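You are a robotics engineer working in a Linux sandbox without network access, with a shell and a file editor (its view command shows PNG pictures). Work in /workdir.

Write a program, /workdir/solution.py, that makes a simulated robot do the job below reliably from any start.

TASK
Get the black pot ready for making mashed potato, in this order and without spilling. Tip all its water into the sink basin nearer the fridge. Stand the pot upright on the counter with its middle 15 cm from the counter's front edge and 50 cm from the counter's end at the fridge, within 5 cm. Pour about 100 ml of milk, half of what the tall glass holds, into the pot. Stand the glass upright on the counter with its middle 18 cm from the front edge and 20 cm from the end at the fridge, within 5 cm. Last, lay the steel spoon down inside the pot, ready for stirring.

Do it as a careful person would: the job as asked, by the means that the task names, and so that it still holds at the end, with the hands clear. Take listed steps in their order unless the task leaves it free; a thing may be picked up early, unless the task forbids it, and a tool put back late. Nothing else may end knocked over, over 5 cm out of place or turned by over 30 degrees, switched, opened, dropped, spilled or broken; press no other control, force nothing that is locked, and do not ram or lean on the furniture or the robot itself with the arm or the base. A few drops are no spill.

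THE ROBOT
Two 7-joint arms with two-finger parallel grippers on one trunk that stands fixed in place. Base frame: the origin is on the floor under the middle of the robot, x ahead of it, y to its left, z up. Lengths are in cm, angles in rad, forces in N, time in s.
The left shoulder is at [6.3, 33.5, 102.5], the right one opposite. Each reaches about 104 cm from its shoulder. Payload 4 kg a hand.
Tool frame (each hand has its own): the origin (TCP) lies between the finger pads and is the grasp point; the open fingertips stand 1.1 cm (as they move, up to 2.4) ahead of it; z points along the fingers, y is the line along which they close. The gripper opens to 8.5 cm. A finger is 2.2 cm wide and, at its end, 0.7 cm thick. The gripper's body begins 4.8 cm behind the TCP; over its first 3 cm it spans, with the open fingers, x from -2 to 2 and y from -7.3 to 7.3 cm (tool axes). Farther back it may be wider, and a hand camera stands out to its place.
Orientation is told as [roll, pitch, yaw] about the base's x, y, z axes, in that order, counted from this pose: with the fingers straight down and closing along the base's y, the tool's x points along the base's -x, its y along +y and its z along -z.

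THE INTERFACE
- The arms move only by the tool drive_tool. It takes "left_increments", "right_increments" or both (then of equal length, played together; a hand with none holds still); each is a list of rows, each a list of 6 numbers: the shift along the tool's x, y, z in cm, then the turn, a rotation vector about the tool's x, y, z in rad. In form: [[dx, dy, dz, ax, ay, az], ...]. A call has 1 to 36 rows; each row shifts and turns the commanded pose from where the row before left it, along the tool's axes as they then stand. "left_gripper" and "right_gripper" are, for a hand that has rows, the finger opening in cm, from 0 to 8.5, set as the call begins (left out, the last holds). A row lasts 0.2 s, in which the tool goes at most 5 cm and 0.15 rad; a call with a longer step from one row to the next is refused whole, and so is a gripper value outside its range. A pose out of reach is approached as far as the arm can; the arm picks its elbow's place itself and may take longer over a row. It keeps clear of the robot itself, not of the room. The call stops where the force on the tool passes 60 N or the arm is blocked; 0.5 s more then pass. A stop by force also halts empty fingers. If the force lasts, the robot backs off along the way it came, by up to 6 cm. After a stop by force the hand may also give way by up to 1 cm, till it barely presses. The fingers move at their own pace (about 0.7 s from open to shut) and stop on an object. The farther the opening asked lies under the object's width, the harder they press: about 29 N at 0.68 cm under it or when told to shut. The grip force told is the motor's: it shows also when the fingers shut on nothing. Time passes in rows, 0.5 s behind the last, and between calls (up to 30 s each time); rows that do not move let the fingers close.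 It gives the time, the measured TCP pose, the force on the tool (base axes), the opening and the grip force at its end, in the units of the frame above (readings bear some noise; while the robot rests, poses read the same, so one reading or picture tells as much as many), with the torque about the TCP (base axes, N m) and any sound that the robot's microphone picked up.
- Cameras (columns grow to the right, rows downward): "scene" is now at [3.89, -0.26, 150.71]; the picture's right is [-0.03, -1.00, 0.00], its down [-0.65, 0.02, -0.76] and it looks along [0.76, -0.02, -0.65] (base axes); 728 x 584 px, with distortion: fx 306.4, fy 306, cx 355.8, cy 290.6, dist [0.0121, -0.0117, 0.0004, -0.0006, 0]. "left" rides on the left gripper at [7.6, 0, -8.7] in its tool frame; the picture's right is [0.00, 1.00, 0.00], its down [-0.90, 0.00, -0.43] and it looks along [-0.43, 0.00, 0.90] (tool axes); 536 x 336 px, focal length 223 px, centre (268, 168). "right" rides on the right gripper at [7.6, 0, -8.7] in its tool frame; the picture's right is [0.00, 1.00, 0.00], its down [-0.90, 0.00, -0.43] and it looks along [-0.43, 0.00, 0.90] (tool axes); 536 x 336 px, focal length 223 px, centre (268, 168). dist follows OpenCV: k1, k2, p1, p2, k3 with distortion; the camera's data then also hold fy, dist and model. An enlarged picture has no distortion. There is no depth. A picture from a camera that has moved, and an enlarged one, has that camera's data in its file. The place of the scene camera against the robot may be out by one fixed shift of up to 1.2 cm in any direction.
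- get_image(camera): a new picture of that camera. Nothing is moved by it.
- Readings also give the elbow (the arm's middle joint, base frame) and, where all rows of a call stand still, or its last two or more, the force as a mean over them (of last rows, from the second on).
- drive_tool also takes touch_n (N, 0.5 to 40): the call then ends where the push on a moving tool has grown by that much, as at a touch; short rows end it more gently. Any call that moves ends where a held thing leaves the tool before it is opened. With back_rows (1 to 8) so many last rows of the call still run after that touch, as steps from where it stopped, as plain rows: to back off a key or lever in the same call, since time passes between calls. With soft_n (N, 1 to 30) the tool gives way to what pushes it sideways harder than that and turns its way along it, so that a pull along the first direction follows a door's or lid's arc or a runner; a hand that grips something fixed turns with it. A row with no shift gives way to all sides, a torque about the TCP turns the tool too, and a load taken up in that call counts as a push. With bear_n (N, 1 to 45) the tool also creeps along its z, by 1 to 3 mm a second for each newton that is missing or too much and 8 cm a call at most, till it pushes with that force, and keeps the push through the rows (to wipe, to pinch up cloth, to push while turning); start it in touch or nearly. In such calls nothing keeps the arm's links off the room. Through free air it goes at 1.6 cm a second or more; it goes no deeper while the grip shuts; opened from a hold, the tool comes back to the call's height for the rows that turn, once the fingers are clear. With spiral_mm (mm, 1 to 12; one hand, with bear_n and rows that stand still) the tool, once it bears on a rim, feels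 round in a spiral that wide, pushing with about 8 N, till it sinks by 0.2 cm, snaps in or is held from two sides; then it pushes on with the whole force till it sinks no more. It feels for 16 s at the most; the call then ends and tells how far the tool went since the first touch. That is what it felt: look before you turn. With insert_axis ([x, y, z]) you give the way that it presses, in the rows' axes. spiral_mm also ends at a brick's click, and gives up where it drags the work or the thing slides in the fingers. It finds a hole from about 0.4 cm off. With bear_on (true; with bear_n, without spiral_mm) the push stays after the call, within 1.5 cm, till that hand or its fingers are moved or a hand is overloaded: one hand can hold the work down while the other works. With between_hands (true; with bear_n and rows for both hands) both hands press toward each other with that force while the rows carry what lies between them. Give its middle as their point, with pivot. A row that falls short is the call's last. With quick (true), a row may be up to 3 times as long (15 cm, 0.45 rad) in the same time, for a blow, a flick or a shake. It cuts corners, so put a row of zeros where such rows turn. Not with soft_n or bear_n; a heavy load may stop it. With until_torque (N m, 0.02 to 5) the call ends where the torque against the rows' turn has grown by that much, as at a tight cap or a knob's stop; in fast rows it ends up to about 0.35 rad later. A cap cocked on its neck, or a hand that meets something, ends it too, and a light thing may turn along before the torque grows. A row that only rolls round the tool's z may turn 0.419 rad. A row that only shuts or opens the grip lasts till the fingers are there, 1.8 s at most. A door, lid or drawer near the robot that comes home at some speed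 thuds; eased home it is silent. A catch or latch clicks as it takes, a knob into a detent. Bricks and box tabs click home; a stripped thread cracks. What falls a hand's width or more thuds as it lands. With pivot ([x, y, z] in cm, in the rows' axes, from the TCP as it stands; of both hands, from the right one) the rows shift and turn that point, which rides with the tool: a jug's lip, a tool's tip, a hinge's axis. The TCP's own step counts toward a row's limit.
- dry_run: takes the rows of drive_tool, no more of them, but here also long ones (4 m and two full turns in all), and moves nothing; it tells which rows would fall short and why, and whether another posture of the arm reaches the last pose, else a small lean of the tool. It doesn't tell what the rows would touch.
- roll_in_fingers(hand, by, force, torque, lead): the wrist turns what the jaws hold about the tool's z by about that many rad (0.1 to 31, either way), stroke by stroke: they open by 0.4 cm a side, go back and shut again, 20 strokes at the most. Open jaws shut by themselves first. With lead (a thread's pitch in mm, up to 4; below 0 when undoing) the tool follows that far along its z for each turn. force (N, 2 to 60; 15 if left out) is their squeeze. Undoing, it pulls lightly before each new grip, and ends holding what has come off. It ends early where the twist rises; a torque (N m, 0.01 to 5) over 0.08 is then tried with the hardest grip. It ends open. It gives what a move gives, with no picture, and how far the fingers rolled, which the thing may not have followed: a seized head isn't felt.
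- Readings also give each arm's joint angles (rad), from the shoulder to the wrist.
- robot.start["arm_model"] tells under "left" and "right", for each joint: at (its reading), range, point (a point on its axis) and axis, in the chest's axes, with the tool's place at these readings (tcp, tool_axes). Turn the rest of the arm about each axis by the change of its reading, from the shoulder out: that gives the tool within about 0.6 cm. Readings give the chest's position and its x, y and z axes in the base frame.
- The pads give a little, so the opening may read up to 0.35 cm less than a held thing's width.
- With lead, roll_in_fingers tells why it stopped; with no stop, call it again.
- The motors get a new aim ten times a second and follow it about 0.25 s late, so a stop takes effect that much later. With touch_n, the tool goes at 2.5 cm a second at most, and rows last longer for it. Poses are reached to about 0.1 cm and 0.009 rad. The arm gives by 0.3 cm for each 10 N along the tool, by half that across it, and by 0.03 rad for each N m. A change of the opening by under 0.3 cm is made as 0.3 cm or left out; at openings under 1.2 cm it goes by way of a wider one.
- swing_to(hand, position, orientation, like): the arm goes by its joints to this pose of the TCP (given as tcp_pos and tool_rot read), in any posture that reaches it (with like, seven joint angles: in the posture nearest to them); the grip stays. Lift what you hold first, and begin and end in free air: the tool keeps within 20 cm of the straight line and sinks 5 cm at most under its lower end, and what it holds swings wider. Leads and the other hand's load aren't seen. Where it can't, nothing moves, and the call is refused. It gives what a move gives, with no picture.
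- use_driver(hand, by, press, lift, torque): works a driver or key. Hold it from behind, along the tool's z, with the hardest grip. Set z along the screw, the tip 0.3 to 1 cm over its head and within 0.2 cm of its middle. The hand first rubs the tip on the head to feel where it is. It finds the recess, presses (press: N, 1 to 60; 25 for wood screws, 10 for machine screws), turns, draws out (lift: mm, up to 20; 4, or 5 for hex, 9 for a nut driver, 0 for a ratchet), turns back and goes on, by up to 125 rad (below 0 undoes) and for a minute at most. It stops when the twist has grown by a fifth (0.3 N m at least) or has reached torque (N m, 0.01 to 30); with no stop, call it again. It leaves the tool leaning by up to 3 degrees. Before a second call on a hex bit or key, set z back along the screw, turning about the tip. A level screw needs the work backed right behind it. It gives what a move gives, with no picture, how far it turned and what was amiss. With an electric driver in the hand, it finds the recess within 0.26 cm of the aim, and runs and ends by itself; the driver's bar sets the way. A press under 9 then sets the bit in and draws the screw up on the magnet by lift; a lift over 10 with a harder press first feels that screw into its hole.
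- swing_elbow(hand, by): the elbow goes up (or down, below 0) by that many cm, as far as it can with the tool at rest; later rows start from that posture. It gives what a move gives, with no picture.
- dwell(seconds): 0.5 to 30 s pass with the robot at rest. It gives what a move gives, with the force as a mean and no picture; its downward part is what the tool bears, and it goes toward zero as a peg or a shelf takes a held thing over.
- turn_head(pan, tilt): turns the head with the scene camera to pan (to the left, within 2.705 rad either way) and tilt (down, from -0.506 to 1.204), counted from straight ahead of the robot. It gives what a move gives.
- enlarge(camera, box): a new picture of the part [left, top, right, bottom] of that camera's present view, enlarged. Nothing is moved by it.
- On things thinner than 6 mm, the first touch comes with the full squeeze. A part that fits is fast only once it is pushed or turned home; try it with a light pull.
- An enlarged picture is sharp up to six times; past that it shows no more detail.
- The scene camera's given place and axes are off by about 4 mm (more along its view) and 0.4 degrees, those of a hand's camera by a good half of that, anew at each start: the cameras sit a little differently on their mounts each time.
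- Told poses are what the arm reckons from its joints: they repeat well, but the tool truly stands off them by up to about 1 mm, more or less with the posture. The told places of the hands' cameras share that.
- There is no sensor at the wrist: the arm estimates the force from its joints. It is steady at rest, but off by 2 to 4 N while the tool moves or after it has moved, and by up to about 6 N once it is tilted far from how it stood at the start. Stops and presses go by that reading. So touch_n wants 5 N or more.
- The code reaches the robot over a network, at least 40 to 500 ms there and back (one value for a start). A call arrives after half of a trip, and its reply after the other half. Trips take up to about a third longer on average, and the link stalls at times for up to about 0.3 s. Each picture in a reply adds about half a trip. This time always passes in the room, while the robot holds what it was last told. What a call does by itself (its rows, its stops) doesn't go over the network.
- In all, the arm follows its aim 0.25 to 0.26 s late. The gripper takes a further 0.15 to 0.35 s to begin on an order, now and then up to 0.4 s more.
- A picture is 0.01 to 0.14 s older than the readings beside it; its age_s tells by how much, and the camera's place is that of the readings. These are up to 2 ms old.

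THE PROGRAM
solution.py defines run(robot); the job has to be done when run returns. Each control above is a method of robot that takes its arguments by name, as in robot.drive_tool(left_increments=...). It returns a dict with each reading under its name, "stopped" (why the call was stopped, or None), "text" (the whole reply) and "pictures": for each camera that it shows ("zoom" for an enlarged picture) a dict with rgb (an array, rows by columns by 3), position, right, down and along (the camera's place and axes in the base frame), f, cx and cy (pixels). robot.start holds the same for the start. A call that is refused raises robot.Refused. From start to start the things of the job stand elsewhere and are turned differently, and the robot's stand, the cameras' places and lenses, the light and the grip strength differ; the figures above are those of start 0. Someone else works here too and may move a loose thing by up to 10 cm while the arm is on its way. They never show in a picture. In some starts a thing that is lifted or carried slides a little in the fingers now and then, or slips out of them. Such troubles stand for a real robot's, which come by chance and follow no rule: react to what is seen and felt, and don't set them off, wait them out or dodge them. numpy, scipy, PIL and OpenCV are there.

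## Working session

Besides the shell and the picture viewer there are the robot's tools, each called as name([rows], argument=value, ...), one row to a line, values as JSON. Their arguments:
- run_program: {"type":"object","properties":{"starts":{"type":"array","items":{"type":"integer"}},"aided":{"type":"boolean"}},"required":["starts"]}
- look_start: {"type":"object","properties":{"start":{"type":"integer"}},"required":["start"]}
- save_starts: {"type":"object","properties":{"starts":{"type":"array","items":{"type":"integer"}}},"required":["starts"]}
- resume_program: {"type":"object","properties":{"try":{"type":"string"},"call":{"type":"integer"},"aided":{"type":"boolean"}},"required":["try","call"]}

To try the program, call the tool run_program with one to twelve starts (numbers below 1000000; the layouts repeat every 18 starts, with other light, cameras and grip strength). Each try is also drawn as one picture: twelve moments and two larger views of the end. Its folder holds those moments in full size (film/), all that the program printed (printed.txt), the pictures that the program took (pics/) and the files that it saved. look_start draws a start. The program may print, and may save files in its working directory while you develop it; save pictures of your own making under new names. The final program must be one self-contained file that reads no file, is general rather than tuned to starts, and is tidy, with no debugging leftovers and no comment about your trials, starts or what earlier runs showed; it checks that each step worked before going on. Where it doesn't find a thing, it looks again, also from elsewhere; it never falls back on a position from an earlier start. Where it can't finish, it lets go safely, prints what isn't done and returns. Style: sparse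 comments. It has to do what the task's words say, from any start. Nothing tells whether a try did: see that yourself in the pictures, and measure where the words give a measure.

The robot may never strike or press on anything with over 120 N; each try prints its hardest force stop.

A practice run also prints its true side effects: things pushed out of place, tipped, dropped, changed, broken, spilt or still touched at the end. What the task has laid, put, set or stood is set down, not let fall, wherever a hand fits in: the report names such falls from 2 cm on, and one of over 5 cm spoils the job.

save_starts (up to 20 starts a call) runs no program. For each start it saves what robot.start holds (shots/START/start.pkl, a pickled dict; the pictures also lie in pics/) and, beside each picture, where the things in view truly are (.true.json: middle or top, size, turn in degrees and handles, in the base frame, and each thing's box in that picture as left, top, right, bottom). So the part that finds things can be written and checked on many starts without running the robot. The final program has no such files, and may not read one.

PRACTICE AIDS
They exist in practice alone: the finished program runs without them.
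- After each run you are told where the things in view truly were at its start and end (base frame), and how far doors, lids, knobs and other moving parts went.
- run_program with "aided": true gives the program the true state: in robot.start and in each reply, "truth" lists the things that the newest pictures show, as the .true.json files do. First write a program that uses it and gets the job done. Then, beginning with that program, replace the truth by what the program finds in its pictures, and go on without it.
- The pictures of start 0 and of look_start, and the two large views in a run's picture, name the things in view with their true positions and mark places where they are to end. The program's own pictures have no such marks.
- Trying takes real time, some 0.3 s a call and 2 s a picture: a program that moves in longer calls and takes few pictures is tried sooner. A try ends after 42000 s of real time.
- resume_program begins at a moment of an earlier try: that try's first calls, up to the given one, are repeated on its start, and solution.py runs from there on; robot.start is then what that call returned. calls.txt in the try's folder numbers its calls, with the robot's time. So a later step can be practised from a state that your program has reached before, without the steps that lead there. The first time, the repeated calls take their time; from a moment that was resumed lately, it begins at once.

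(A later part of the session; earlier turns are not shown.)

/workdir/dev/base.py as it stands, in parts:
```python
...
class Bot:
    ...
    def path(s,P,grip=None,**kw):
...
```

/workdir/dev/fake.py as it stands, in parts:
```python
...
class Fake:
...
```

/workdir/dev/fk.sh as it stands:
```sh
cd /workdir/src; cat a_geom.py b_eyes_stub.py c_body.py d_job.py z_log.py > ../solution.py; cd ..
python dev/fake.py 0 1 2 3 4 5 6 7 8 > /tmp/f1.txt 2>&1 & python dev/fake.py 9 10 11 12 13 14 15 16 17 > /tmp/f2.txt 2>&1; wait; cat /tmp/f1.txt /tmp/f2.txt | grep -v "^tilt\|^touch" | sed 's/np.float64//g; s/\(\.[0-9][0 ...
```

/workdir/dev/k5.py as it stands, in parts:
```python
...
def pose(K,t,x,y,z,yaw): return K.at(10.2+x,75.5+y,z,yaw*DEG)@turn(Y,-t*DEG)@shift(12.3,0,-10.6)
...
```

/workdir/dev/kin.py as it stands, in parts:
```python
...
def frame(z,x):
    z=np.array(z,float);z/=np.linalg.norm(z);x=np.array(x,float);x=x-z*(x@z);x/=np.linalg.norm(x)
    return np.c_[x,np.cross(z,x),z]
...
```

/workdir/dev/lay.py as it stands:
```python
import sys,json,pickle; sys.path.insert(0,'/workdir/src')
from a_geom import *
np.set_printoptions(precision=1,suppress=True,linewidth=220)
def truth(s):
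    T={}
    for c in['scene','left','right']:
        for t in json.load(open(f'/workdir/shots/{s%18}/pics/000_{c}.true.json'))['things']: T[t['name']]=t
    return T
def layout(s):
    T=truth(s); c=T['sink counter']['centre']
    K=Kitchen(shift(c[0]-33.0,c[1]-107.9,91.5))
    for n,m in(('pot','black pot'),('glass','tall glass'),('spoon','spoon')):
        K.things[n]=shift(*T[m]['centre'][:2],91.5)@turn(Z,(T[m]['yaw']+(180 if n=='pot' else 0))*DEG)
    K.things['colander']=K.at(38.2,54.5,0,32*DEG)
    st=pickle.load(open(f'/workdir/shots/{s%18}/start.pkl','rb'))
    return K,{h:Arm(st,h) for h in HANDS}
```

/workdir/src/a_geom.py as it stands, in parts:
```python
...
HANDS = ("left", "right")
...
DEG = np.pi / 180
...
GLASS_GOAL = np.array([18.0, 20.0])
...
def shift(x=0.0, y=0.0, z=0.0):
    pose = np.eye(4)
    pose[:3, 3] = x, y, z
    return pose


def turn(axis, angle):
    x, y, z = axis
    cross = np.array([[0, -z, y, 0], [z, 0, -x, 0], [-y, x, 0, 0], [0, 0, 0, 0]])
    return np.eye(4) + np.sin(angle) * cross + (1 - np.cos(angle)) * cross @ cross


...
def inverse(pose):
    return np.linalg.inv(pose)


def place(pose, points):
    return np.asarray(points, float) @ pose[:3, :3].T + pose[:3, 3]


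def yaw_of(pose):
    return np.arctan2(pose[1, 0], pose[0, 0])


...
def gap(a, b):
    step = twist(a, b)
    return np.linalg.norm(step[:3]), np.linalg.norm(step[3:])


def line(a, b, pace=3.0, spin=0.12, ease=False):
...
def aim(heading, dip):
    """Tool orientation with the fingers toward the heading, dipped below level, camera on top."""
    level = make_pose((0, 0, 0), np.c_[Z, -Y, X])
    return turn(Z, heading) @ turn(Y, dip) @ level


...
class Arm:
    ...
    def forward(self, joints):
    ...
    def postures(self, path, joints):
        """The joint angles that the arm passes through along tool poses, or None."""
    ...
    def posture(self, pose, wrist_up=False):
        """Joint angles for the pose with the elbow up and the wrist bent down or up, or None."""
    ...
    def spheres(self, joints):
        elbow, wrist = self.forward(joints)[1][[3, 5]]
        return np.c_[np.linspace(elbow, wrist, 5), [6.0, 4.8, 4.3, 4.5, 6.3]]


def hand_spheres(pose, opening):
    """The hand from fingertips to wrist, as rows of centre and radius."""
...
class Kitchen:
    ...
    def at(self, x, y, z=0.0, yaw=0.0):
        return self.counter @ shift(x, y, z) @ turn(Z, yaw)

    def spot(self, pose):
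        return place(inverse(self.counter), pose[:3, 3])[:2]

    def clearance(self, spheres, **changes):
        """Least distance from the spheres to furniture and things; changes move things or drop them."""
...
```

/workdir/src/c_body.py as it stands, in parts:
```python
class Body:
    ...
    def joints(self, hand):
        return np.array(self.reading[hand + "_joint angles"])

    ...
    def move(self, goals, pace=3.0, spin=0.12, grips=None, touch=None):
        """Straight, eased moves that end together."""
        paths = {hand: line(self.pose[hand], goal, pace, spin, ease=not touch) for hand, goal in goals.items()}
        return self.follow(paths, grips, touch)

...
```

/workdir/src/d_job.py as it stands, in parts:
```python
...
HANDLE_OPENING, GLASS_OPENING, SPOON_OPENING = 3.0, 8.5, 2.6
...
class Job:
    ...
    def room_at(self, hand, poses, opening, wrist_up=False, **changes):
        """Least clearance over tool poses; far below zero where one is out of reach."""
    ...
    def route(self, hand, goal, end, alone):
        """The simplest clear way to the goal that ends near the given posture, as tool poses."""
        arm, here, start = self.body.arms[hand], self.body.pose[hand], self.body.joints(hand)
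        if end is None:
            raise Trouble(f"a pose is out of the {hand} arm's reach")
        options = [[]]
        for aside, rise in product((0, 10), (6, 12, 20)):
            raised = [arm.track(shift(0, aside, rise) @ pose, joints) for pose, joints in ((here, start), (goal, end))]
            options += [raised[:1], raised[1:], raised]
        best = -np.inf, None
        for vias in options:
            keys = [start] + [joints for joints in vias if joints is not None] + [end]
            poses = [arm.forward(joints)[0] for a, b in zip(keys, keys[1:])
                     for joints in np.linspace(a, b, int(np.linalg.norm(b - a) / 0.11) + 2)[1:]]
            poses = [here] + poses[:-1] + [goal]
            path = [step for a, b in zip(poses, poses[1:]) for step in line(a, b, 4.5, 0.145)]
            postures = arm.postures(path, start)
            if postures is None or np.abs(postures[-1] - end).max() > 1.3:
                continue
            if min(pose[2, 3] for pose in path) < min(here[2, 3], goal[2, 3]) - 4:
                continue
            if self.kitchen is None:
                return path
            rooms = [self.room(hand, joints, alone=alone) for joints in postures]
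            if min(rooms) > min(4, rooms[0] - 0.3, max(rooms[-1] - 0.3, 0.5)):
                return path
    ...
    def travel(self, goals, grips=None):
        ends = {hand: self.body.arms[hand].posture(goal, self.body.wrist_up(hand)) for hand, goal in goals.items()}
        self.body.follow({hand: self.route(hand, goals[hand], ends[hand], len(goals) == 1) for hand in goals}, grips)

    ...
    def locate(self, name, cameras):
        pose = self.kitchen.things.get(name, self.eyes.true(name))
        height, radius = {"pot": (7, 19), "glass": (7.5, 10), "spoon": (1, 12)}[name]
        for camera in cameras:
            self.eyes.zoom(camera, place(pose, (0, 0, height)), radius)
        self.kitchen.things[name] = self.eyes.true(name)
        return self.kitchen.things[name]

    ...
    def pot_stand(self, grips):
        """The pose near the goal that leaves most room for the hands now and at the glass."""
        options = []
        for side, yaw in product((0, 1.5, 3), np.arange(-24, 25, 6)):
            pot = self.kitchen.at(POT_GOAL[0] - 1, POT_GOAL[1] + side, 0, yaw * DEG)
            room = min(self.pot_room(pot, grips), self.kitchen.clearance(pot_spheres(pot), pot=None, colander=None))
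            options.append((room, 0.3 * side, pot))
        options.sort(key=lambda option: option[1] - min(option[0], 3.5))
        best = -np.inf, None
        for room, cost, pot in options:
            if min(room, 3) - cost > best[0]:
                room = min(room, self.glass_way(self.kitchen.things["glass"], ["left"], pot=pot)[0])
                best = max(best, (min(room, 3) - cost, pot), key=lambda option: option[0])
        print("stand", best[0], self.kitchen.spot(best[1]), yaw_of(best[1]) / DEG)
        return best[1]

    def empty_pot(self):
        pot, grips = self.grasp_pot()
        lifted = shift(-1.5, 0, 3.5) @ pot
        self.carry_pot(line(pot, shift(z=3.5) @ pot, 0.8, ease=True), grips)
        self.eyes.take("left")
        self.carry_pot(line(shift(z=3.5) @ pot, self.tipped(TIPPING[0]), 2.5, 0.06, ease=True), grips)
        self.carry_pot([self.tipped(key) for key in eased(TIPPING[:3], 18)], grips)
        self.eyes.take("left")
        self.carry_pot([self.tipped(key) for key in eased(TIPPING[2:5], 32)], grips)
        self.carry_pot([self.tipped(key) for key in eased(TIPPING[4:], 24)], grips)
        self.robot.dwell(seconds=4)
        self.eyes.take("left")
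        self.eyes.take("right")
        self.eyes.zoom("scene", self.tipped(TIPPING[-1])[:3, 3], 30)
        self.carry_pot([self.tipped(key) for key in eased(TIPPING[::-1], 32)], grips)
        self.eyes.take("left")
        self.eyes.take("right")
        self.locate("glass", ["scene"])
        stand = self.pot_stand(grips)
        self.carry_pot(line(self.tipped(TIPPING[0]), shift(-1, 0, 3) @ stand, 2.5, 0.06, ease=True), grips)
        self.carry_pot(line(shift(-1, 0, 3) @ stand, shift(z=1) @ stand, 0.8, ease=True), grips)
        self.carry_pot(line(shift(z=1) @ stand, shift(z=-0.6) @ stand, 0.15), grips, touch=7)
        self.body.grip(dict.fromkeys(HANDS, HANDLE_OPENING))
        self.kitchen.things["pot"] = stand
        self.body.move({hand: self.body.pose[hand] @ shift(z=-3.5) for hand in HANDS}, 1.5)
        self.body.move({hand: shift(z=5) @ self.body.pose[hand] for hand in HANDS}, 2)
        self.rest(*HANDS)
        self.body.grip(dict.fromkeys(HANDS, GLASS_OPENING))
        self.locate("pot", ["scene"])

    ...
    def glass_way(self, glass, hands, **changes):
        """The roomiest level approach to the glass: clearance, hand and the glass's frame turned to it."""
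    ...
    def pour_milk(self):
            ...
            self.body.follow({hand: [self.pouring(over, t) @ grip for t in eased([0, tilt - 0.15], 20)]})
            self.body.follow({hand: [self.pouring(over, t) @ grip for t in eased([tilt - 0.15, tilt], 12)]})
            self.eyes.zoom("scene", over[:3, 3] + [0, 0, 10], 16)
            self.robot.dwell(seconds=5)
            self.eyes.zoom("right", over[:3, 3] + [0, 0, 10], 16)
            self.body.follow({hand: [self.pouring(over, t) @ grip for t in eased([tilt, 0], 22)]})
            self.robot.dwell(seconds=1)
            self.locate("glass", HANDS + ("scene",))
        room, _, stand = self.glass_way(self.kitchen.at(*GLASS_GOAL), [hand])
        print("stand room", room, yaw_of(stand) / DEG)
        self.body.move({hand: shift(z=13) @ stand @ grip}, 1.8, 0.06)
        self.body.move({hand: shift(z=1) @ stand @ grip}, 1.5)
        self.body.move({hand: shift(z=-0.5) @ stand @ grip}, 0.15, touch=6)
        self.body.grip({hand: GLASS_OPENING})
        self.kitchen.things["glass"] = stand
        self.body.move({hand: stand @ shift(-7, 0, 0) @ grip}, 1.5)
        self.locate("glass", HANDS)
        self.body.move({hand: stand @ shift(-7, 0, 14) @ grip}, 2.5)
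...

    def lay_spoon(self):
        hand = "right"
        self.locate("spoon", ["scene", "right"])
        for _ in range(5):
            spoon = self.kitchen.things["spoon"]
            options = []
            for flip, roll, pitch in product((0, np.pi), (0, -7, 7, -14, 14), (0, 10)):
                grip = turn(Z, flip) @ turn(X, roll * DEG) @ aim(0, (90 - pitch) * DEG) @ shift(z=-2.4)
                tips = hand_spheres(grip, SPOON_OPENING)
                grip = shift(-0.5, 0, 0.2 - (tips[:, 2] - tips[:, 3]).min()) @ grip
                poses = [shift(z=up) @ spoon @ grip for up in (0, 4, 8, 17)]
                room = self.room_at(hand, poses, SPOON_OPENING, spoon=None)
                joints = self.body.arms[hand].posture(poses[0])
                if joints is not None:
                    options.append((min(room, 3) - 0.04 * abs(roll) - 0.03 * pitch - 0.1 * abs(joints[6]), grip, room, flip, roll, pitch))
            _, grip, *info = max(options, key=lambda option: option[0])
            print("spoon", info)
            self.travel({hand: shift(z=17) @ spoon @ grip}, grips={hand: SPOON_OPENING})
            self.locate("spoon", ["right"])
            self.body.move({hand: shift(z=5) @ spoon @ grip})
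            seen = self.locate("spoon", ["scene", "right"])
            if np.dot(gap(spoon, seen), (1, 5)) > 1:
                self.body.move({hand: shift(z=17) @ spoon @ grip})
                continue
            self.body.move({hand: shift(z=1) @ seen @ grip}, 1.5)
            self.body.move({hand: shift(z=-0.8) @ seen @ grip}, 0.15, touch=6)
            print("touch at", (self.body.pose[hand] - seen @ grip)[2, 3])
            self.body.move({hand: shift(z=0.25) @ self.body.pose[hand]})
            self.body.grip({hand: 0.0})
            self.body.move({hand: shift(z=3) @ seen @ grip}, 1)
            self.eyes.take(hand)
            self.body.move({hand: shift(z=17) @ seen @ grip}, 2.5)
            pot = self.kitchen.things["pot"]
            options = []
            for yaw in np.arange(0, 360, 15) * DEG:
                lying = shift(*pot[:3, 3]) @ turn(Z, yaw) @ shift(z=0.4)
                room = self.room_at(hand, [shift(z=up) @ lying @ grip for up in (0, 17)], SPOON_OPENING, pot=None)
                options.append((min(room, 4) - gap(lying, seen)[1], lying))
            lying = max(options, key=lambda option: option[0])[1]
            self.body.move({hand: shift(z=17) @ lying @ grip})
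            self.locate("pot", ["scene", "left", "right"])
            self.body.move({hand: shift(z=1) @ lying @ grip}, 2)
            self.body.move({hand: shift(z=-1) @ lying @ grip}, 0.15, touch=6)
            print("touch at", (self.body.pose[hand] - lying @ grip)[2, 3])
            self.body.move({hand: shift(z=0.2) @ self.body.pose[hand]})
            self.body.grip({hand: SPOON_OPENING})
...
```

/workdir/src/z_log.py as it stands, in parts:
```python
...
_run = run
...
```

```bash
cd /workdir; cat > /tmp/t.py <<'E'
import sys; sys.path.insert(0,'dev')
from fake import *
np.set_printoptions(precision=2,suppress=True,linewidth=200)
for n in (15,8,14):
    f=Fake(n); o=f.drive_tool
    def d(**k):
        r=o(**k)
        if 28<f.n<41: print(f.n,f.q['right'],place(inverse(f.K.counter),f.A['right'].forward(f.q['right'])[1][[3,5]]).ravel(),f.K.clearance(f.A['right'].spheres(f.q['right'])))
        if f.n>41: raise Trouble
        return r
    f.drive_tool=d
    try: S._run(f)
    except Trouble: pass
E
python /tmp/t.py
```

```text
pot room 2.1197946698575865
29 [ 0.68  0.43 -0.22  1.43 -0.16  0.89 -0.99] [-12.02  25.55  49.21   6.26  49.62  40.53] 18.838863951433503
stand 0.6467286212494976 [14. 50.] 24.0
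33 [-0.04  0.56 -0.37  1.28 -0.26  1.4   0.2 ] [-4.06 13.43 46.81 24.83 23.55 39.62] 1.8813184846338435
34 [-0.04  0.59 -0.36  1.29 -0.25  1.37  0.21] [-2.75 13.45 45.97 25.83 23.55 37.62] 2.70492485544533
35 [-0.04  0.61 -0.36  1.32 -0.25  1.33  0.23] [-2.32 13.4  45.67 25.84 23.55 36.02] 4.055568752180213
36 [-0.04  0.61 -0.36  1.32 -0.25  1.33  0.23] [-2.32 13.4  45.67 25.84 23.55 36.02] 4.055568752180213
37 [-0.06  0.59 -0.36  1.24 -0.25  1.43  0.22] [-2.83 12.96 46.   26.45 22.15 39.17] 1.092321383123715
38 [-0.05  0.57 -0.36  1.11 -0.26  1.57  0.17] [-3.61 13.22 46.52 26.45 22.15 44.17] -1.6726769044670533
39 [-0.66 -0.49  0.35  1.87 -0.73  1.53  1.33] [-42.01  26.73  48.11 -24.73   1.02  53.52] 9.108181214688454
 sw r 0.3830674937748917
glass room 0.6727635488733554 -16.0
 sw l 2.4143896700789007
pot room 3.897366243002435
29 [ 0.74  0.31  0.04  1.63 -0.45  0.82 -0.67] [-16.13  28.44  50.97   5.86  47.76  39.48] 19.443852918980014
stand 0.4150347920200548 [14. 53.] 18.0
33 [ 0.1   0.47  0.04  1.43 -0.53  1.42  0.38] [-7.17 21.33 48.53 22.56 23.65 38.58] 4.304518567787073
34 [ 0.1   0.51  0.04  1.43 -0.54  1.38  0.4 ] [-5.74 21.43 47.77 23.56 23.65 36.58] 4.936450435305507
35 [ 0.1   0.52  0.04  1.46 -0.54  1.34  0.43] [-5.21 21.46 47.47 23.56 23.65 34.98] 6.180462407861779
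36 [ 0.1   0.52  0.04  1.46 -0.54  1.34  0.43] [-5.21 21.46 47.47 23.56 23.65 34.98] 6.180462407861779
37 [ 0.07  0.5   0.05  1.38 -0.53  1.44  0.41] [-5.76 20.83 47.8  24.1  21.98 38.01] 3.5233180903209353
38 [ 0.07  0.47  0.05  1.27 -0.52  1.57  0.34] [-6.86 20.78 48.39 24.09 21.98 43.01] 0.8868504237286992
39 [-0.31 -0.57  0.44  1.87 -0.58  1.37  1.12] [-47.77  26.34  46.48 -24.8    6.06  53.52] 11.315112570626216
40 [-0.31 -0.57  0.44  1.87 -0.58  1.37  1.12] [-47.77  26.34  46.48 -24.8    6.06  53.52] 11.315112570626216
glass room 1.3150347920200547 -36.0
 sw l 2.4734333899927217
 sw r 0.5072566785713399
pot room 3.904986282436533
30 [ 0.66  0.4   0.02  1.5  -0.45  0.88 -0.62] [-17.75  29.59  49.7    5.82  47.72  39.49] 19.474017914985446
stand 1.3120038088788442 [14. 53.] 18.0
34 [ 0.04  0.59 -0.04  1.22 -0.49  1.48  0.32] [-7.85 20.48 46.03 22.54 23.62 38.59] 4.31373932618851
35 [ 0.04  0.62 -0.04  1.22 -0.49  1.45  0.34] [-6.56 20.52 45.14 23.54 23.62 36.59] 4.940335616605817
36 [ 0.04  0.64 -0.04  1.26 -0.49  1.41  0.36] [-6.16 20.52 44.84 23.54 23.62 34.99] 6.1820287805115255
37 [ 0.04  0.64 -0.04  1.26 -0.49  1.41  0.36] [-6.16 20.52 44.84 23.54 23.62 34.99] 6.1820287805115255
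38 [ 0.02  0.63 -0.03  1.17 -0.48  1.5   0.34] [-6.49 19.85 45.09 24.07 21.95 38.03] 3.5283167617039313
39 [ 0.02  0.6  -0.03  1.05 -0.49  1.63  0.27] [-7.2  19.88 45.59 24.07 21.95 43.03] 0.9041631205421155
40 [-0.43 -0.54  0.42  1.87 -0.63  1.42  1.19] [-50.97  28.37  47.1  -29.82   6.02  53.54] 15.686295878208266
glass room 3.560909790593041 -24.0
 sw l 2.4483616545802125
```

```bash
cd /workdir; python - <<'E'
import sys; sys.path.insert(0,'dev')
from lay import *
np.set_printoptions(precision=2,suppress=True,linewidth=220)
K,A=layout(1); a=A['right']; q=np.array([-0.28, -0.58, 0.45, 1.87, -0.56, 1.36, 1.1])
for r in((30,-37,133,20,40),(29,-36,134,18,42)):
    Q=a.postures(line(a.forward(q)[0],shift(*r[:3])@aim(r[3]*DEG,r[4]*DEG),1),q)[-1]; print(Q,a.forward(Q)[1][[3,5]])
E
cd src; python - <<'E'
s=open('d_job.py').read()
s=s.replace("self.body.move({hand: shift(z=5) @ self.body.pose[hand] for hand in HANDS}, 2)","self.body.move({hand: shift(-3, 0, 4) @ self.body.pose[hand] for hand in HANDS}, 2)")
a=s.index("            options = []\n            for flip, roll"); b=s.index("            self.travel({hand: shift(z=17) @ spoon @ grip}")
s=s[:a]+'''            room, grip = self.spoon_way(spoon)
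            print("spoon room", room)
'''+s[b:]
s=s.replace('''    def lay_spoon(self):''','''    def spoon_way(self, spoon, **changes):
        """The most upright grip on the spoon that has room: clearance and the tool's pose in the spoon's frame."""
        arm, best = self.body.arms["right"], (-np.inf, -np.inf, None)
        options = sorted((0.04 * abs(roll) + 0.03 * abs(pitch) + 0.3 * (-0.5 - along), roll, pitch, along)
                         for roll, pitch, along in product((0, -7, 7, -14, 14), (0, 10, -10, 20), (-0.5, -3)))
        for (cost, roll, pitch, along), flip in product(options, (0, np.pi)):
            if 3 - cost <= best[0]:
                break
            grip = turn(Z, flip) @ turn(X, roll * DEG) @ aim(0, (90 - pitch) * DEG) @ shift(z=-2.4)
            tips = hand_spheres(grip, SPOON_OPENING)
            grip = shift(along, 0, 0.2 - (tips[:, 2] - tips[:, 3]).min()) @ grip
            poses = [shift(z=up) @ spoon @ grip for up in (0, 4, 8)] + [shift(-4, 0, 17) @ spoon @ grip]
            room = self.room_at("right", poses, SPOON_OPENING, spoon=None, **changes)
            if room > -np.inf:
                score = min(room, 3) - cost - 0.1 * abs(arm.posture(poses[0])[6])
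                best = max(best, (score, room, grip), key=lambda option: option[0])
        return best[1:]

    def lay_spoon(self):''')
s=s.replace("self.travel({hand: shift(z=17) @ spoon @ grip}, grips={hand: SPOON_OPENING})\n            self.locate(\"spoon\", [\"right\"])\n","self.travel({hand: shift(-4, 0, 17) @ spoon @ grip}, grips={hand: SPOON_OPENING})\n            self.locate(\"spoon\", [\"right\"])\n            self.body.move({hand: shift(z=8) @ spoon @ grip})\n")
s=s.replace("self.body.move({hand: shift(z=17) @ spoon @ grip})","self.body.move({hand: shift(z=8) @ spoon @ grip})\n                self.body.move({hand: shift(-4, 0, 17) @ spoon @ grip})")
s=s.replace("self.body.move({hand: shift(z=17) @ seen @ grip}, 2.5)","self.body.move({hand: shift(z=8) @ seen @ grip}, 2.5)\n            self.body.move({hand: shift(-4, 0, 17) @ seen @ grip}, 2.5)")
s=s.replace('''                options.append((min(room, 4) - gap(lying, seen)[1], lying))''','''                arm = self.body.arms[hand]
                passed = arm.postures(line(self.body.pose[hand], shift(z=17) @ lying @ grip) + [lying @ grip], self.body.joints(hand))
                if passed and min(map(arm.slack, passed[2:])) > 0.08:
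                    options.append((min(room, 4) - gap(lying, seen)[1], lying))''')
s=s.replace('''        room, _, stand = self.glass_way(self.kitchen.at(*GLASS_GOAL), [hand])
''','''        best = -np.inf, None
        for offset in sorted(product((0, -2, 2), repeat=2), key=np.linalg.norm):
            cost = 0.3 * np.linalg.norm(offset)
            if 2 - cost > best[0]:
                room, _, stand = self.glass_way(self.kitchen.at(*GLASS_GOAL + offset), [hand])
                room = min(room, self.spoon_way(self.kitchen.things["spoon"], glass=stand)[0])
                best = max(best, (min(room, 2) - cost, stand), key=lambda option: option[0])
        room, stand = best
''').replace('print("stand room", room, yaw_of(stand) / DEG)','print("stand room", room, yaw_of(stand) / DEG, self.kitchen.spot(stand))')
open('d_job.py','w').write(s)
E
```

```text
[-0.32 -0.52  0.36  1.61 -0.54  1.52  0.91] [[-13.95 -27.01 139.02]
 [  7.71 -45.11 152.88]]
[-0.36 -0.53  0.29  1.55 -0.51  1.57  0.83] [[-13.98 -26.01 138.83]
 [  7.12 -43.11 154.69]]
```

```bash
cd /workdir; grep -n "def spoon_way\|shift(-3, 0, 4)\|GLASS_GOAL + offset" src/d_job.py; sed -i 's/\[-0.28, -0.58, 0.45, 1.87, -0.56, 1.36, 1.1\]/[-0.32, -0.52, 0.36, 1.61, -0.54, 1.52, 0.91]/' src/d_job.py; bash dev/fk.sh
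```

```text
206:        self.body.move({hand: shift(-3, 0, 4) @ self.body.pose[hand] for hand in HANDS}, 2)
278:                room, _, stand = self.glass_way(self.kitchen.at(*GLASS_GOAL + offset), [hand])
296:    def spoon_way(self, spoon, **changes):

layout 0|pot room 2.51|stand 1.91 [14. 50.] -24.0| sw l 0.42| sw r 0.49|glass room 2.60 16.0| sw l 2.45|stand room 2.0 -20.0 [18. 20.]| sw l 2.45|spoon room 2.85| forearm ((2.17), 36, 'left', (0.52)) slack ((13.96), 46, 'left', (0.05))|
layout 1|pot room 3.89|stand 2.88 [14. 50.] 12.0|glass room 2.88 -36.0| sw l 2.44|stand room 2.0 -20.0 [18. 20.]| sw l 2.45|spoon room 3.02| forearm ((1.99), 10, 'right', (0.47)) slack ((25.33), 1, 'left', (0.17))|
layout 2|pot room 3.90|stand 2.45 [14. 51.5] -12.0| sw l 0.36|glass room 2.95 4.0| sw l 2.45|stand room 2.0 -16.0 [18. 20.]| sw l 2.46|spoon room 3.16| forearm ((2.02), 10, 'right', (0.36)) slack ((12.32), 109, 'right', (0.13))|
layout 3|pot room 1.91|stand 0.34 [14. 53.] -18.0| sw l 0.38| sw r 0.60|glass room 1.24 4.0| sw l 2.45|stand room 2.0 -28.0 [18. 20.]| sw l 2.45|spoon room 2.99| forearm ((2.29), 10, 'right', (0.49)) slack ((13.86), 72, 'left', (0.06))|
layout 4|pot room 3.91|stand 2.92 [14. 50.] 12.0|glass room 2.92 -12.0| sw l 2.45|stand room 2.0 -24.0 [18. 20.]| sw l 2.46|spoon room 2.02| forearm ((1.98), 10, 'right', (0.54)) slack ((21.71), 1, 'right', (0.10))|
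layout 5| sw r 0.46|pot room 3.90|stand 3.0 [14. 50.] 12.0|glass room 3.94 -36.0| sw l 2.47|stand room 2.0 -20.0 [18. 20.]| sw l 2.45|spoon room 2.84| forearm ((2.00), 11, 'right', (0.48)) slack ((12.30), 109, 'right', (0.13))|
layout 6|pot room 3.89|stand 3.0 [14. 50.] -6.0|glass room 7.59 -12.0| sw l 2.58|stand room 2.0 -12.0 [18. 20.]| sw l 2.46|spoon room 3.50| forearm ((1.98), 10, 'right', (0.35)) slack ((27.73), 1, 'right', (0.07))|
layout 7|pot room 3.91|stand 3.0 [14. 50.] 12.0|glass room 3.80 -44.0| sw l 2.43|stand room 1.4 -20.0 [18. 22.]| sw l 2.45|spoon room 2.88| forearm ((2.01), 10, 'right', (0.56)) slack ((19.60), 1, 'left', (0.15))|
layout 8|pot room 3.89|stand 0.41 [14. 53.] 18.0|glass room 1.31 -36.0| sw l 2.43|stand room 2.0 -32.0 [18. 20.]| sw l 2.45|spoon room 3.03|TROUBLE 118 no clear way for the right arm| forearm ((1.98), 10, 'right', (0.53)) slack ((6.87), 101, 'right', (0.07))|
layout 9|pot room 3.89|stand 3.0 [14. 50.] -6.0|glass room 3.13 4.0| sw l 2.57|stand room 2.0 -20.0 [18. 20.]| sw l 2.46|spoon room 2.87| forearm ((1.97), 10, 'right', (0.46)) slack ((13.39), 54, 'left', (0.16))|
layout 10|pot room 3.90|stand 3.0 [14. 50.] 12.0|glass room 5.09 -32.0| sw l 2.44|stand room 2.0 -16.0 [18. 20.]| sw l 2.45|spoon room 3.27| forearm ((1.98), 10, 'right', (0.35)) slack ((12.20), 108, 'right', (0.14))|
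layout 11|pot room 3.89|stand 2.55 [14. 51.5] 6.0|glass room 3.05 -40.0| sw l 2.50|stand room 2.0 -20.0 [18. 20.]| sw l 2.45|spoon room 3.27| forearm ((1.98), 10, 'right', (0.47)) slack ((3.30), 101, 'right', (0.13))|
layout 12|pot room 2.92|stand 2.25 [14. 50.] -18.0| sw l 0.37|glass room 2.52 12.0| sw l 2.45|stand room 2.0 -20.0 [18. 20.]| sw l 2.46|spoon room 3.36| sw r 0.36| forearm ((2.01), 10, 'right', (0.47)) slack ((24.04), 1, 'right', (0.07))|
layout 13|pot room 2.86|stand 2.43 [14. 51.5] -12.0|glass room 2.88 16.0| sw l 2.59|stand room 2.0 -24.0 [18. 20.]| sw l 2.45|spoon room 3.06| forearm ((1.99), 10, 'right', (0.56)) slack ((14.02), 44, 'left', (0.14))|
layout 14| sw r 0.59|pot room 3.90|stand 1.31 [14. 53.] 18.0|glass room 3.56 -24.0| sw l 2.41|stand room 1.22 -32.0 [16. 20.]| sw l 2.45|spoon room 1.82| forearm ((2.00), 11, 'right', (0.48)) slack ((17.79), 1, 'right', (0.16))|
layout 15|pot room 2.11|stand 0.64 [14. 50.] 24.0|glass room 0.67 -16.0| sw l 2.37|stand room 2.0 -28.0 [18. 20.]| sw l 2.44|spoon room 3.03| sw r 0.45| forearm ((0.88), 37, 'right', (0.58)) slack ((13.86), 70, 'left', (0.14))|
layout 16|pot room 3.90|stand 3.0 [14. 50.] -6.0|glass room 3.67 8.0| sw l 2.56|stand room 1.79 -20.0 [18. 20.]| sw l 2.46|spoon room 1.79|TROUBLE 94 no clear way for the right arm| forearm ((2.01), 10, 'right', (0.47)) slack ((13.70), 54, 'left', (-0.02))|
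layout 17|pot room 3.90|stand 3.0 [14. 50.] 0.0|glass room 5.16 -48.0| sw l 2.52|stand room 2.0 -20.0 [18. 20.]| sw l 2.46|spoon room 3.14| forearm ((2.01), 10, 'right', (0.47)) slack ((12.34), 108, 'right', (0.12))|
```

run_program(starts=[2,3,4,5], aided=true)

```text
start 2: the program ran to its end; ended at 23 s after 18 calls; force stops 0; side effects: potato pot is still touched; picture: runs/007_start2/film.png
truly, at the start (base frame, cm): black pot middle [55.6, 4.5, 96.8], turned -163.0 degrees; far sink bowl middle [74.3, 41.8, 83.0], turned 180.0 degrees; sink counter middle [75.1, 54.9, 94.6], turned 180.0 degrees; tall glass middle [71.1, -27.2, 99.0], turned 124.0 degrees; counter beside the fridge top [62.0, -31.0, 91.5], turned 180.0 degrees; spoon middle [51.6, -48.0, 92.4], turned 159.0 degrees; dishwasher program dial middle [44.5, -15.0, 79.5], turned to 0.0 degrees (shut 0.0, open 240.0)
truly, at the end (base frame, cm): black pot middle [55.6, 3.7, 98.0], turned -162.0 degrees; far sink bowl middle [74.3, 41.8, 83.0], turned 180.0 degrees; sink counter middle [75.1, 54.9, 94.6], turned 180.0 degrees; tall glass middle [71.1, -27.2, 99.0], turned 124.0 degrees; counter beside the fridge top [62.0, -31.0, 91.5], turned 180.0 degrees; spoon middle [51.6, -48.0, 92.4], turned 159.0 degrees; colander middle [80.3, 1.5, 98.5], turned -148.0 degrees; dishwasher power button middle [45.4, -9.0, 78.9], slid to -0.0 (shut 0.0, open 0.2); dishwasher program dial middle [44.5, -15.0, 79.5], turned to 0.0 degrees (shut 0.0, open 240.0); pink dishcloth middle [46.7, 54.7, 92.8], its own corners [[50.3, 59.4, 92.2], [49.8, 59.7, 92.6], [48.4, 61.2, 92.6], [50.3, 59.6, 93.7]], 28% lying open; parsley jar middle [92.0, -29.0, 96.4], turned 180.0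 degrees; dressing bottle middle [81.2, -43.0, 101.9], turned -158.0 degrees; lid middle [81.2, -43.0, 111.7], turned -158.0 degrees; paper towel roll middle [100.8, -13.5, 105.5], turned -110.0 degrees; lid middle [100.8, -25.0, 104.9], turned -150.0 degrees; dishwasher start button middle [45.4, -43.0, 78.9], slid to -0.0 (shut 0.0, open 0.2)
truly, parts that move: dishwasher program dial turns from 0 (shut) to 240 (open) degrees: 0 at the start, 0 to 0 on the way, 0 at the end; dishwasher power button slides from 0 (shut) to 2 (open) mm: -0 at the start, -0 to -0 on the way, -0 at the end; dishwasher start button slides from 0 (shut) to 2 (open) mm: -0 at the start, -0 to -0 on the way, -0 at the end
 hand): the held thing left the tool; the commanded pose is now the measured one
   TRUE black pot [55.6, 3.7, 98.0] -162.0 7
Traceback (most recent call last):
  File "solution.py", line 779, in run
    _run(r)
    ~~~~^^^
  File "solution.py", line 742, in run
    job.empty_pot()
    ~~~~~~~~~~~~~^^
  File "solution.py", line 560, in empty_pot
    self.carry_pot(line(pot, shift(z=3.5) @ pot, 0.8, ease=True), grips)
    ~~~~~~~~~~~~~~^^^^^^^^^^^^^^^^^^^^^^^^^^^^^^^^^^^^^^^^^^^^^^^^^^^^^^
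  File "solution.py", line 539, in carry_pot
    return self.body.follow({hand: [pose @ grips[hand] for pose in poses] for hand in HANDS}, touch=touch)
           ~~~~~~~~~~~~~~~~^^^^^^^^^^^^^^^^^^^^^^^^^^^^^^^^^^^^^^^^^^^^^^^^^^^^^^^^^^^^^^^^^^^^^^^^^^^^^^^
  File "solution.py", line 347, in follow
    raise Trouble(stopped or f"the {astray[0]} hand fell short of its pose")
<run_path>.Trouble: stopped in row 7 (left hand): the held thing left the tool; the commanded pose is now the measured one

                                                                                                                                                                                                                                                                                                                                                                                                                                                                                                                                                                                                                                                                                                                                                                                                                                                                                                                                                                                                                                                                                                                                                                                                                                                                                                                                                                                                                                                                                                                                                            end

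start 3: the program ran to its end; ended at 259 s after 121 calls; force stops 0; side effects: none; picture: runs/007_start3/film.png
truly, at the start (base frame, cm): black pot middle [45.6, 9.5, 96.8], turned -163.0 degrees; far sink bowl middle [64.3, 46.8, 83.0], turned 180.0 degrees; sink counter middle [65.1, 59.9, 94.6], turned 180.0 degrees; tall glass middle [54.5, -19.7, 99.0], turned -140.0 degrees; counter beside the fridge top [52.0, -26.0, 91.5], turned 180.0 degrees; spoon middle [53.8, -42.3, 92.4], turned -162.0 degrees; colander middle [70.3, 6.5, 98.5], turned -148.0 degrees; dishwasher program dial middle [34.5, -10.0, 79.5], turned to 0.0 degrees (shut 0.0, open 240.0)
truly, at the end (base frame, cm): black pot middle [46.1, 4.8, 96.8], turned 162.0 degrees; far sink bowl middle [64.3, 46.8, 83.0], turned 180.0 degrees; sink counter middle [65.1, 59.9, 94.6], turned 180.0 degrees; tall glass middle [50.4, -28.1, 99.0], turned -173.0 degrees; counter beside the fridge top [52.0, -26.0, 91.5], turned 180.0 degrees; spoon middle [46.2, 4.8, 92.8], turned -151.0 degrees; pink dishcloth middle [36.7, 59.7, 92.8], its own corners [[40.3, 64.4, 92.2], [39.8, 64.7, 92.6], [38.4, 66.2, 92.6], [40.4, 64.6, 93.7]], 28% lying open
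truly, parts that move: dishwasher program dial turns from 0 (shut) to 240 (open) degrees: 0 at the start, 0 to 0 on the way, 0 at the end; dishwasher power button slides from 0 (shut) to 2 (open) mm: -0 at the start, -0 to -0 on the way, -0 at the end; dishwasher start button slides from 0 (shut) to 2 (open) mm: -0 at the start, -0 to -0 on the way, -0 at the end; tap spout turns from -60 (shut) to 60 (open) degrees: 14 at the start, 14 to 14 on the way, 14 at the end; tap lever turns from 0 (shut) to 70 (open) degrees: 0 at the start, 0 to 0 on the way, 0 at the end
.35]
   NOTE stopped in row 11 (right hand): the force on the tool changed by as much as was asked; the commanded pose now lies on the row's line, as far along as the tool got
   TRUE spoon [46.1, 4.8, 92.8] -152.0 1
touch at 0.0
116 drive_tool t 247.0 1 
      r [46.65, 5.08, 94.74] F [-1.0, -0.2, -0.6] w 0.84 44.6 q [0.61, 0.68, -0.26, 1.23, 0.17, 1.25, -0.35]
   TRUE spoon [46.1, 4.8, 93.0] -152.0 1
117 drive_tool t 249.3 5 
      r [46.66, 5.07, 94.74] F [-0.4, -0.6, -0.3] w 2.64 0.0 q [0.61, 0.68, -0.26, 1.23, 0.18, 1.25, -0.35]
   TRUE spoon [46.2, 4.8, 92.8] -151.0 0
118 drive_tool t 251.9 9 
      r [46.6, 5.01, 111.53] F [1.2, 0.9, 0.5] w 2.64 0.1 q [0.65, 0.64, -0.26, 0.75, 0.16, 1.76, -0.3]
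119 get_image {'camera': 'right'}
120 drive_tool t 258.9 25 
      r [30.05, -37.16, 132.66] F [1.7, 1.0, -0.4] w 2.64 0.0 q [-0.02, -0.59, 0.4, 1.62, -0.36, 1.42, 0.72]
121 enlarge {'camera': 'scene', 'box': [188, 230, 467, 454]}
   NOTE 2.60 times; it has an f, cx and cy of its own
                                                                                                                                                                                                                                                                                                                                                                                                                                                                                                                                                                                                                                                                                                                                                                                                                                                                                                                                                                                                                                                                                                                                                                                                                                                                                                                                                                                                                                                                                                                                                            end

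start 4: the program ran to its end; ended at 82 s after 37 calls; force stops 0; side effects: freezer door is still touched; picture: runs/007_start4/film.png
truly, at the start (base frame, cm): black pot middle [45.6, 4.5, 96.8], turned -163.0 degrees; far sink bowl middle [64.3, 41.8, 83.0], turned 180.0 degrees; sink counter middle [65.1, 54.9, 94.6], turned 180.0 degrees; tall glass middle [67.3, -31.7, 99.0], turned -82.0 degrees; counter beside the fridge top [52.0, -31.0, 91.5], turned 180.0 degrees; spoon middle [55.8, -45.1, 92.4], turned -10.0 degrees
truly, at the end (base frame, cm): black pot middle [46.1, -2.7, 96.8], turned -168.0 degrees; far sink bowl middle [64.3, 41.8, 83.0], turned 180.0 degrees; sink counter middle [65.1, 54.9, 94.6], turned 180.0 degrees; tall glass middle [67.3, -31.7, 99.0], turned -82.0 degrees; counter beside the fridge top [52.0, -31.0, 91.5], turned 180.0 degrees; spoon middle [55.8, -45.1, 92.4], turned -10.0 degrees; dishwasher program dial middle [34.5, -15.0, 79.5], turned to 0.0 degrees (shut 0.0, open 240.0); dishwasher power button middle [35.4, -9.0, 78.9], slid to -0.0 (shut 0.0, open 0.2); colander middle [70.3, 1.5, 98.5], turned -148.0 degrees; dressing bottle middle [71.2, -43.0, 101.9], turned -158.0 degrees; lid middle [82.0, -29.0, 100.9], turned 180.0 degrees; parsley jar middle [82.0, -29.0, 96.4], turned 180.0 degrees; dishwasher start button middle [35.4, -43.0, 78.9], slid to -0.0 (shut 0.0, open 0.2); paper towel roll middle [90.8, -13.5, 105.5], turned -110.0 degrees; lid middle [90.8, -25.0, 104.9], turned -150.0 degrees; salt canister middle [90.8, -25.0, 98.4], turned -150.0 degrees
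truly, parts that move: dishwasher program dial turns from 0 (shut) to 240 (open) degrees: 0 at the start, 0 to 0 on the way, 0 at the end; dishwasher power button slides from 0 (shut) to 2 (open) mm: -0 at the start, -0 to -0 on the way, -0 at the end; dishwasher start button slides from 0 (shut) to 2 (open) mm: -0 at the start, -0 to -0 on the way, -0 at the end; tap spout turns from -60 (shut) to 60 (open) degrees: 14 at the start, 14 to 14 on the way, 14 at the end; tap lever turns from 0 (shut) to 70 (open) degrees: 0 at the start, 0 to 0 on the way, 0 at the end; soap pump slides from 0 (shut) to 13 (open) mm: -0 at the start, -0 to -0 on the way, -0 at the end
 press of base, trunk or arm so far: 43 N
   NOTE stops so far: 1
   NOTE stopped in row 3 (right hand): the arm was blocked (upper arm on something outside); the commanded pose is now the measured one
Traceback (most recent call last):
  File "solution.py", line 779, in run
    _run(r)
    ~~~~^^^
  File "solution.py", line 742, in run
    job.empty_pot()
    ~~~~~~~~~~~~~^^
  File "solution.py", line 581, in empty_pot
    self.body.move({hand: self.body.pose[hand] @ shift(z=-3.5) for hand in HANDS}, 1.5)
    ~~~~~~~~~~~~~~^^^^^^^^^^^^^^^^^^^^^^^^^^^^^^^^^^^^^^^^^^^^^^^^^^^^^^^^^^^^^^^^^^^^^
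  File "solution.py", line 364, in move
    return self.follow(paths, grips, touch)
           ~~~~~~~~~~~^^^^^^^^^^^^^^^^^^^^^
  File "solution.py", line 347, in follow
    raise Trouble(stopped or f"the {astray[0]} hand fell short of its pose")
<run_path>.Trouble: stopped in row 3 (right hand): the arm was blocked (upper arm on something outside); the commanded pose is now the measured one

                                                                                                                                                                                                                                                                                                                                                                                                                                                                                                                                                                                                                                                                                                                                                                                                                                                                                                                                                                                                                                                                                                                                                                                                                                                                                                                                                                                                                                                                                                                                                            end

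start 5: the program ran to its end; ended at 264 s after 122 calls; force stops 0; side effects: none; picture: runs/007_start5/film.png
truly, at the start (base frame, cm): black pot middle [50.6, 4.5, 96.8], turned -163.0 degrees; far sink bowl middle [69.2, 41.8, 83.0], turned -180.0 degrees; sink counter middle [70.1, 54.9, 94.6], turned -180.0 degrees; tall glass middle [45.1, -28.2, 99.0], turned -42.0 degrees; counter beside the fridge top [57.0, -31.0, 91.5], turned -180.0 degrees; spoon middle [50.5, -49.5, 92.4], turned -179.0 degrees; dishwasher program dial middle [39.5, -15.0, 79.5], turned to 0.0 degrees (shut 0.0, open 240.0)
truly, at the end (base frame, cm): black pot middle [51.2, -3.1, 96.8], turned -168.0 degrees; far sink bowl middle [69.2, 41.8, 83.0], turned -180.0 degrees; sink counter middle [70.1, 54.9, 94.6], turned -180.0 degrees; tall glass middle [56.1, -33.3, 99.0], turned -27.0 degrees; counter beside the fridge top [57.0, -31.0, 91.5], turned -180.0 degrees; spoon middle [51.1, -2.9, 92.8], turned -165.0 degrees; pink dishcloth middle [41.7, 54.7, 92.8], its own corners [[45.3, 59.5, 92.2], [44.7, 59.7, 92.6], [43.3, 61.3, 92.6], [45.3, 59.6, 93.7]], 28% lying open
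truly, parts that move: dishwasher program dial turns from 0 (shut) to 240 (open) degrees: 0 at the start, 0 to 0 on the way, 0 at the end; dishwasher power button slides from 0 (shut) to 2 (open) mm: -0 at the start, -0 to -0 on the way, -0 at the end; dishwasher start button slides from 0 (shut) to 2 (open) mm: -0 at the start, -0 to -0 on the way, -0 at the end; tap spout turns from -60 (shut) to 60 (open) degrees: 14 at the start, 14 to 14 on the way, 14 at the end; tap lever turns from 0 (shut) to 70 (open) degrees: 0 at the start, 0 to 0 on the way, 0 at the end; soap pump slides from 0 (shut) to 13 (open) mm: -0 at the start, -0 to -0 on the way, -0 at the end
11 (right hand): the force on the tool changed by as much as was asked; the commanded pose now lies on the row's line, as far along as the tool got
   TRUE spoon [51.1, -2.9, 92.8] -165.0 12
touch at -0.047619047619051
117 drive_tool t 251.7 1 
      r [51.41, -2.35, 95.02] F [-1.1, -0.9, -0.1] w 0.83 35.9 q [0.61, 0.73, -0.21, 1.14, 0.35, 1.42, -0.59]
   TRUE spoon [51.1, -2.9, 93.0] -165.0 12
118 drive_tool t 254.0 5 
      r [51.41, -2.34, 95.01] F [-1.1, -0.9, 0.4] w 2.56 0.1 q [0.61, 0.73, -0.21, 1.14, 0.35, 1.42, -0.59]
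   TRUE spoon [51.1, -2.9, 92.8] -165.0 17
119 drive_tool t 256.6 9 
      r [51.41, -2.43, 111.89] F [-1.7, -1.8, 0.3] w 2.56 0.2 q [0.65, 0.71, -0.18, 0.64, 0.35, 1.92, -0.44]
120 get_image {'camera': 'right'}
121 drive_tool t 262.9 24 
      r [30.0, -37.23, 132.75] F [-0.9, -2.7, 3.7] w 2.56 0.1 q [-0.34, -0.51, 0.36, 1.61, -0.55, 1.53, 0.93]
122 enlarge {'camera': 'scene', 'box': [257, 226, 483, 407]}
   NOTE 3.21 times; it has an f, cx and cy of its own
                                                                                                                                                                                                                                                                                                                                                                                                                                                                                                                                                                                                                                                                                                                                                                                                                                                                                                                                                                                                                                                                                                                                                                                                                                                                                                                                                                                                                                                                                                                                                            end
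```

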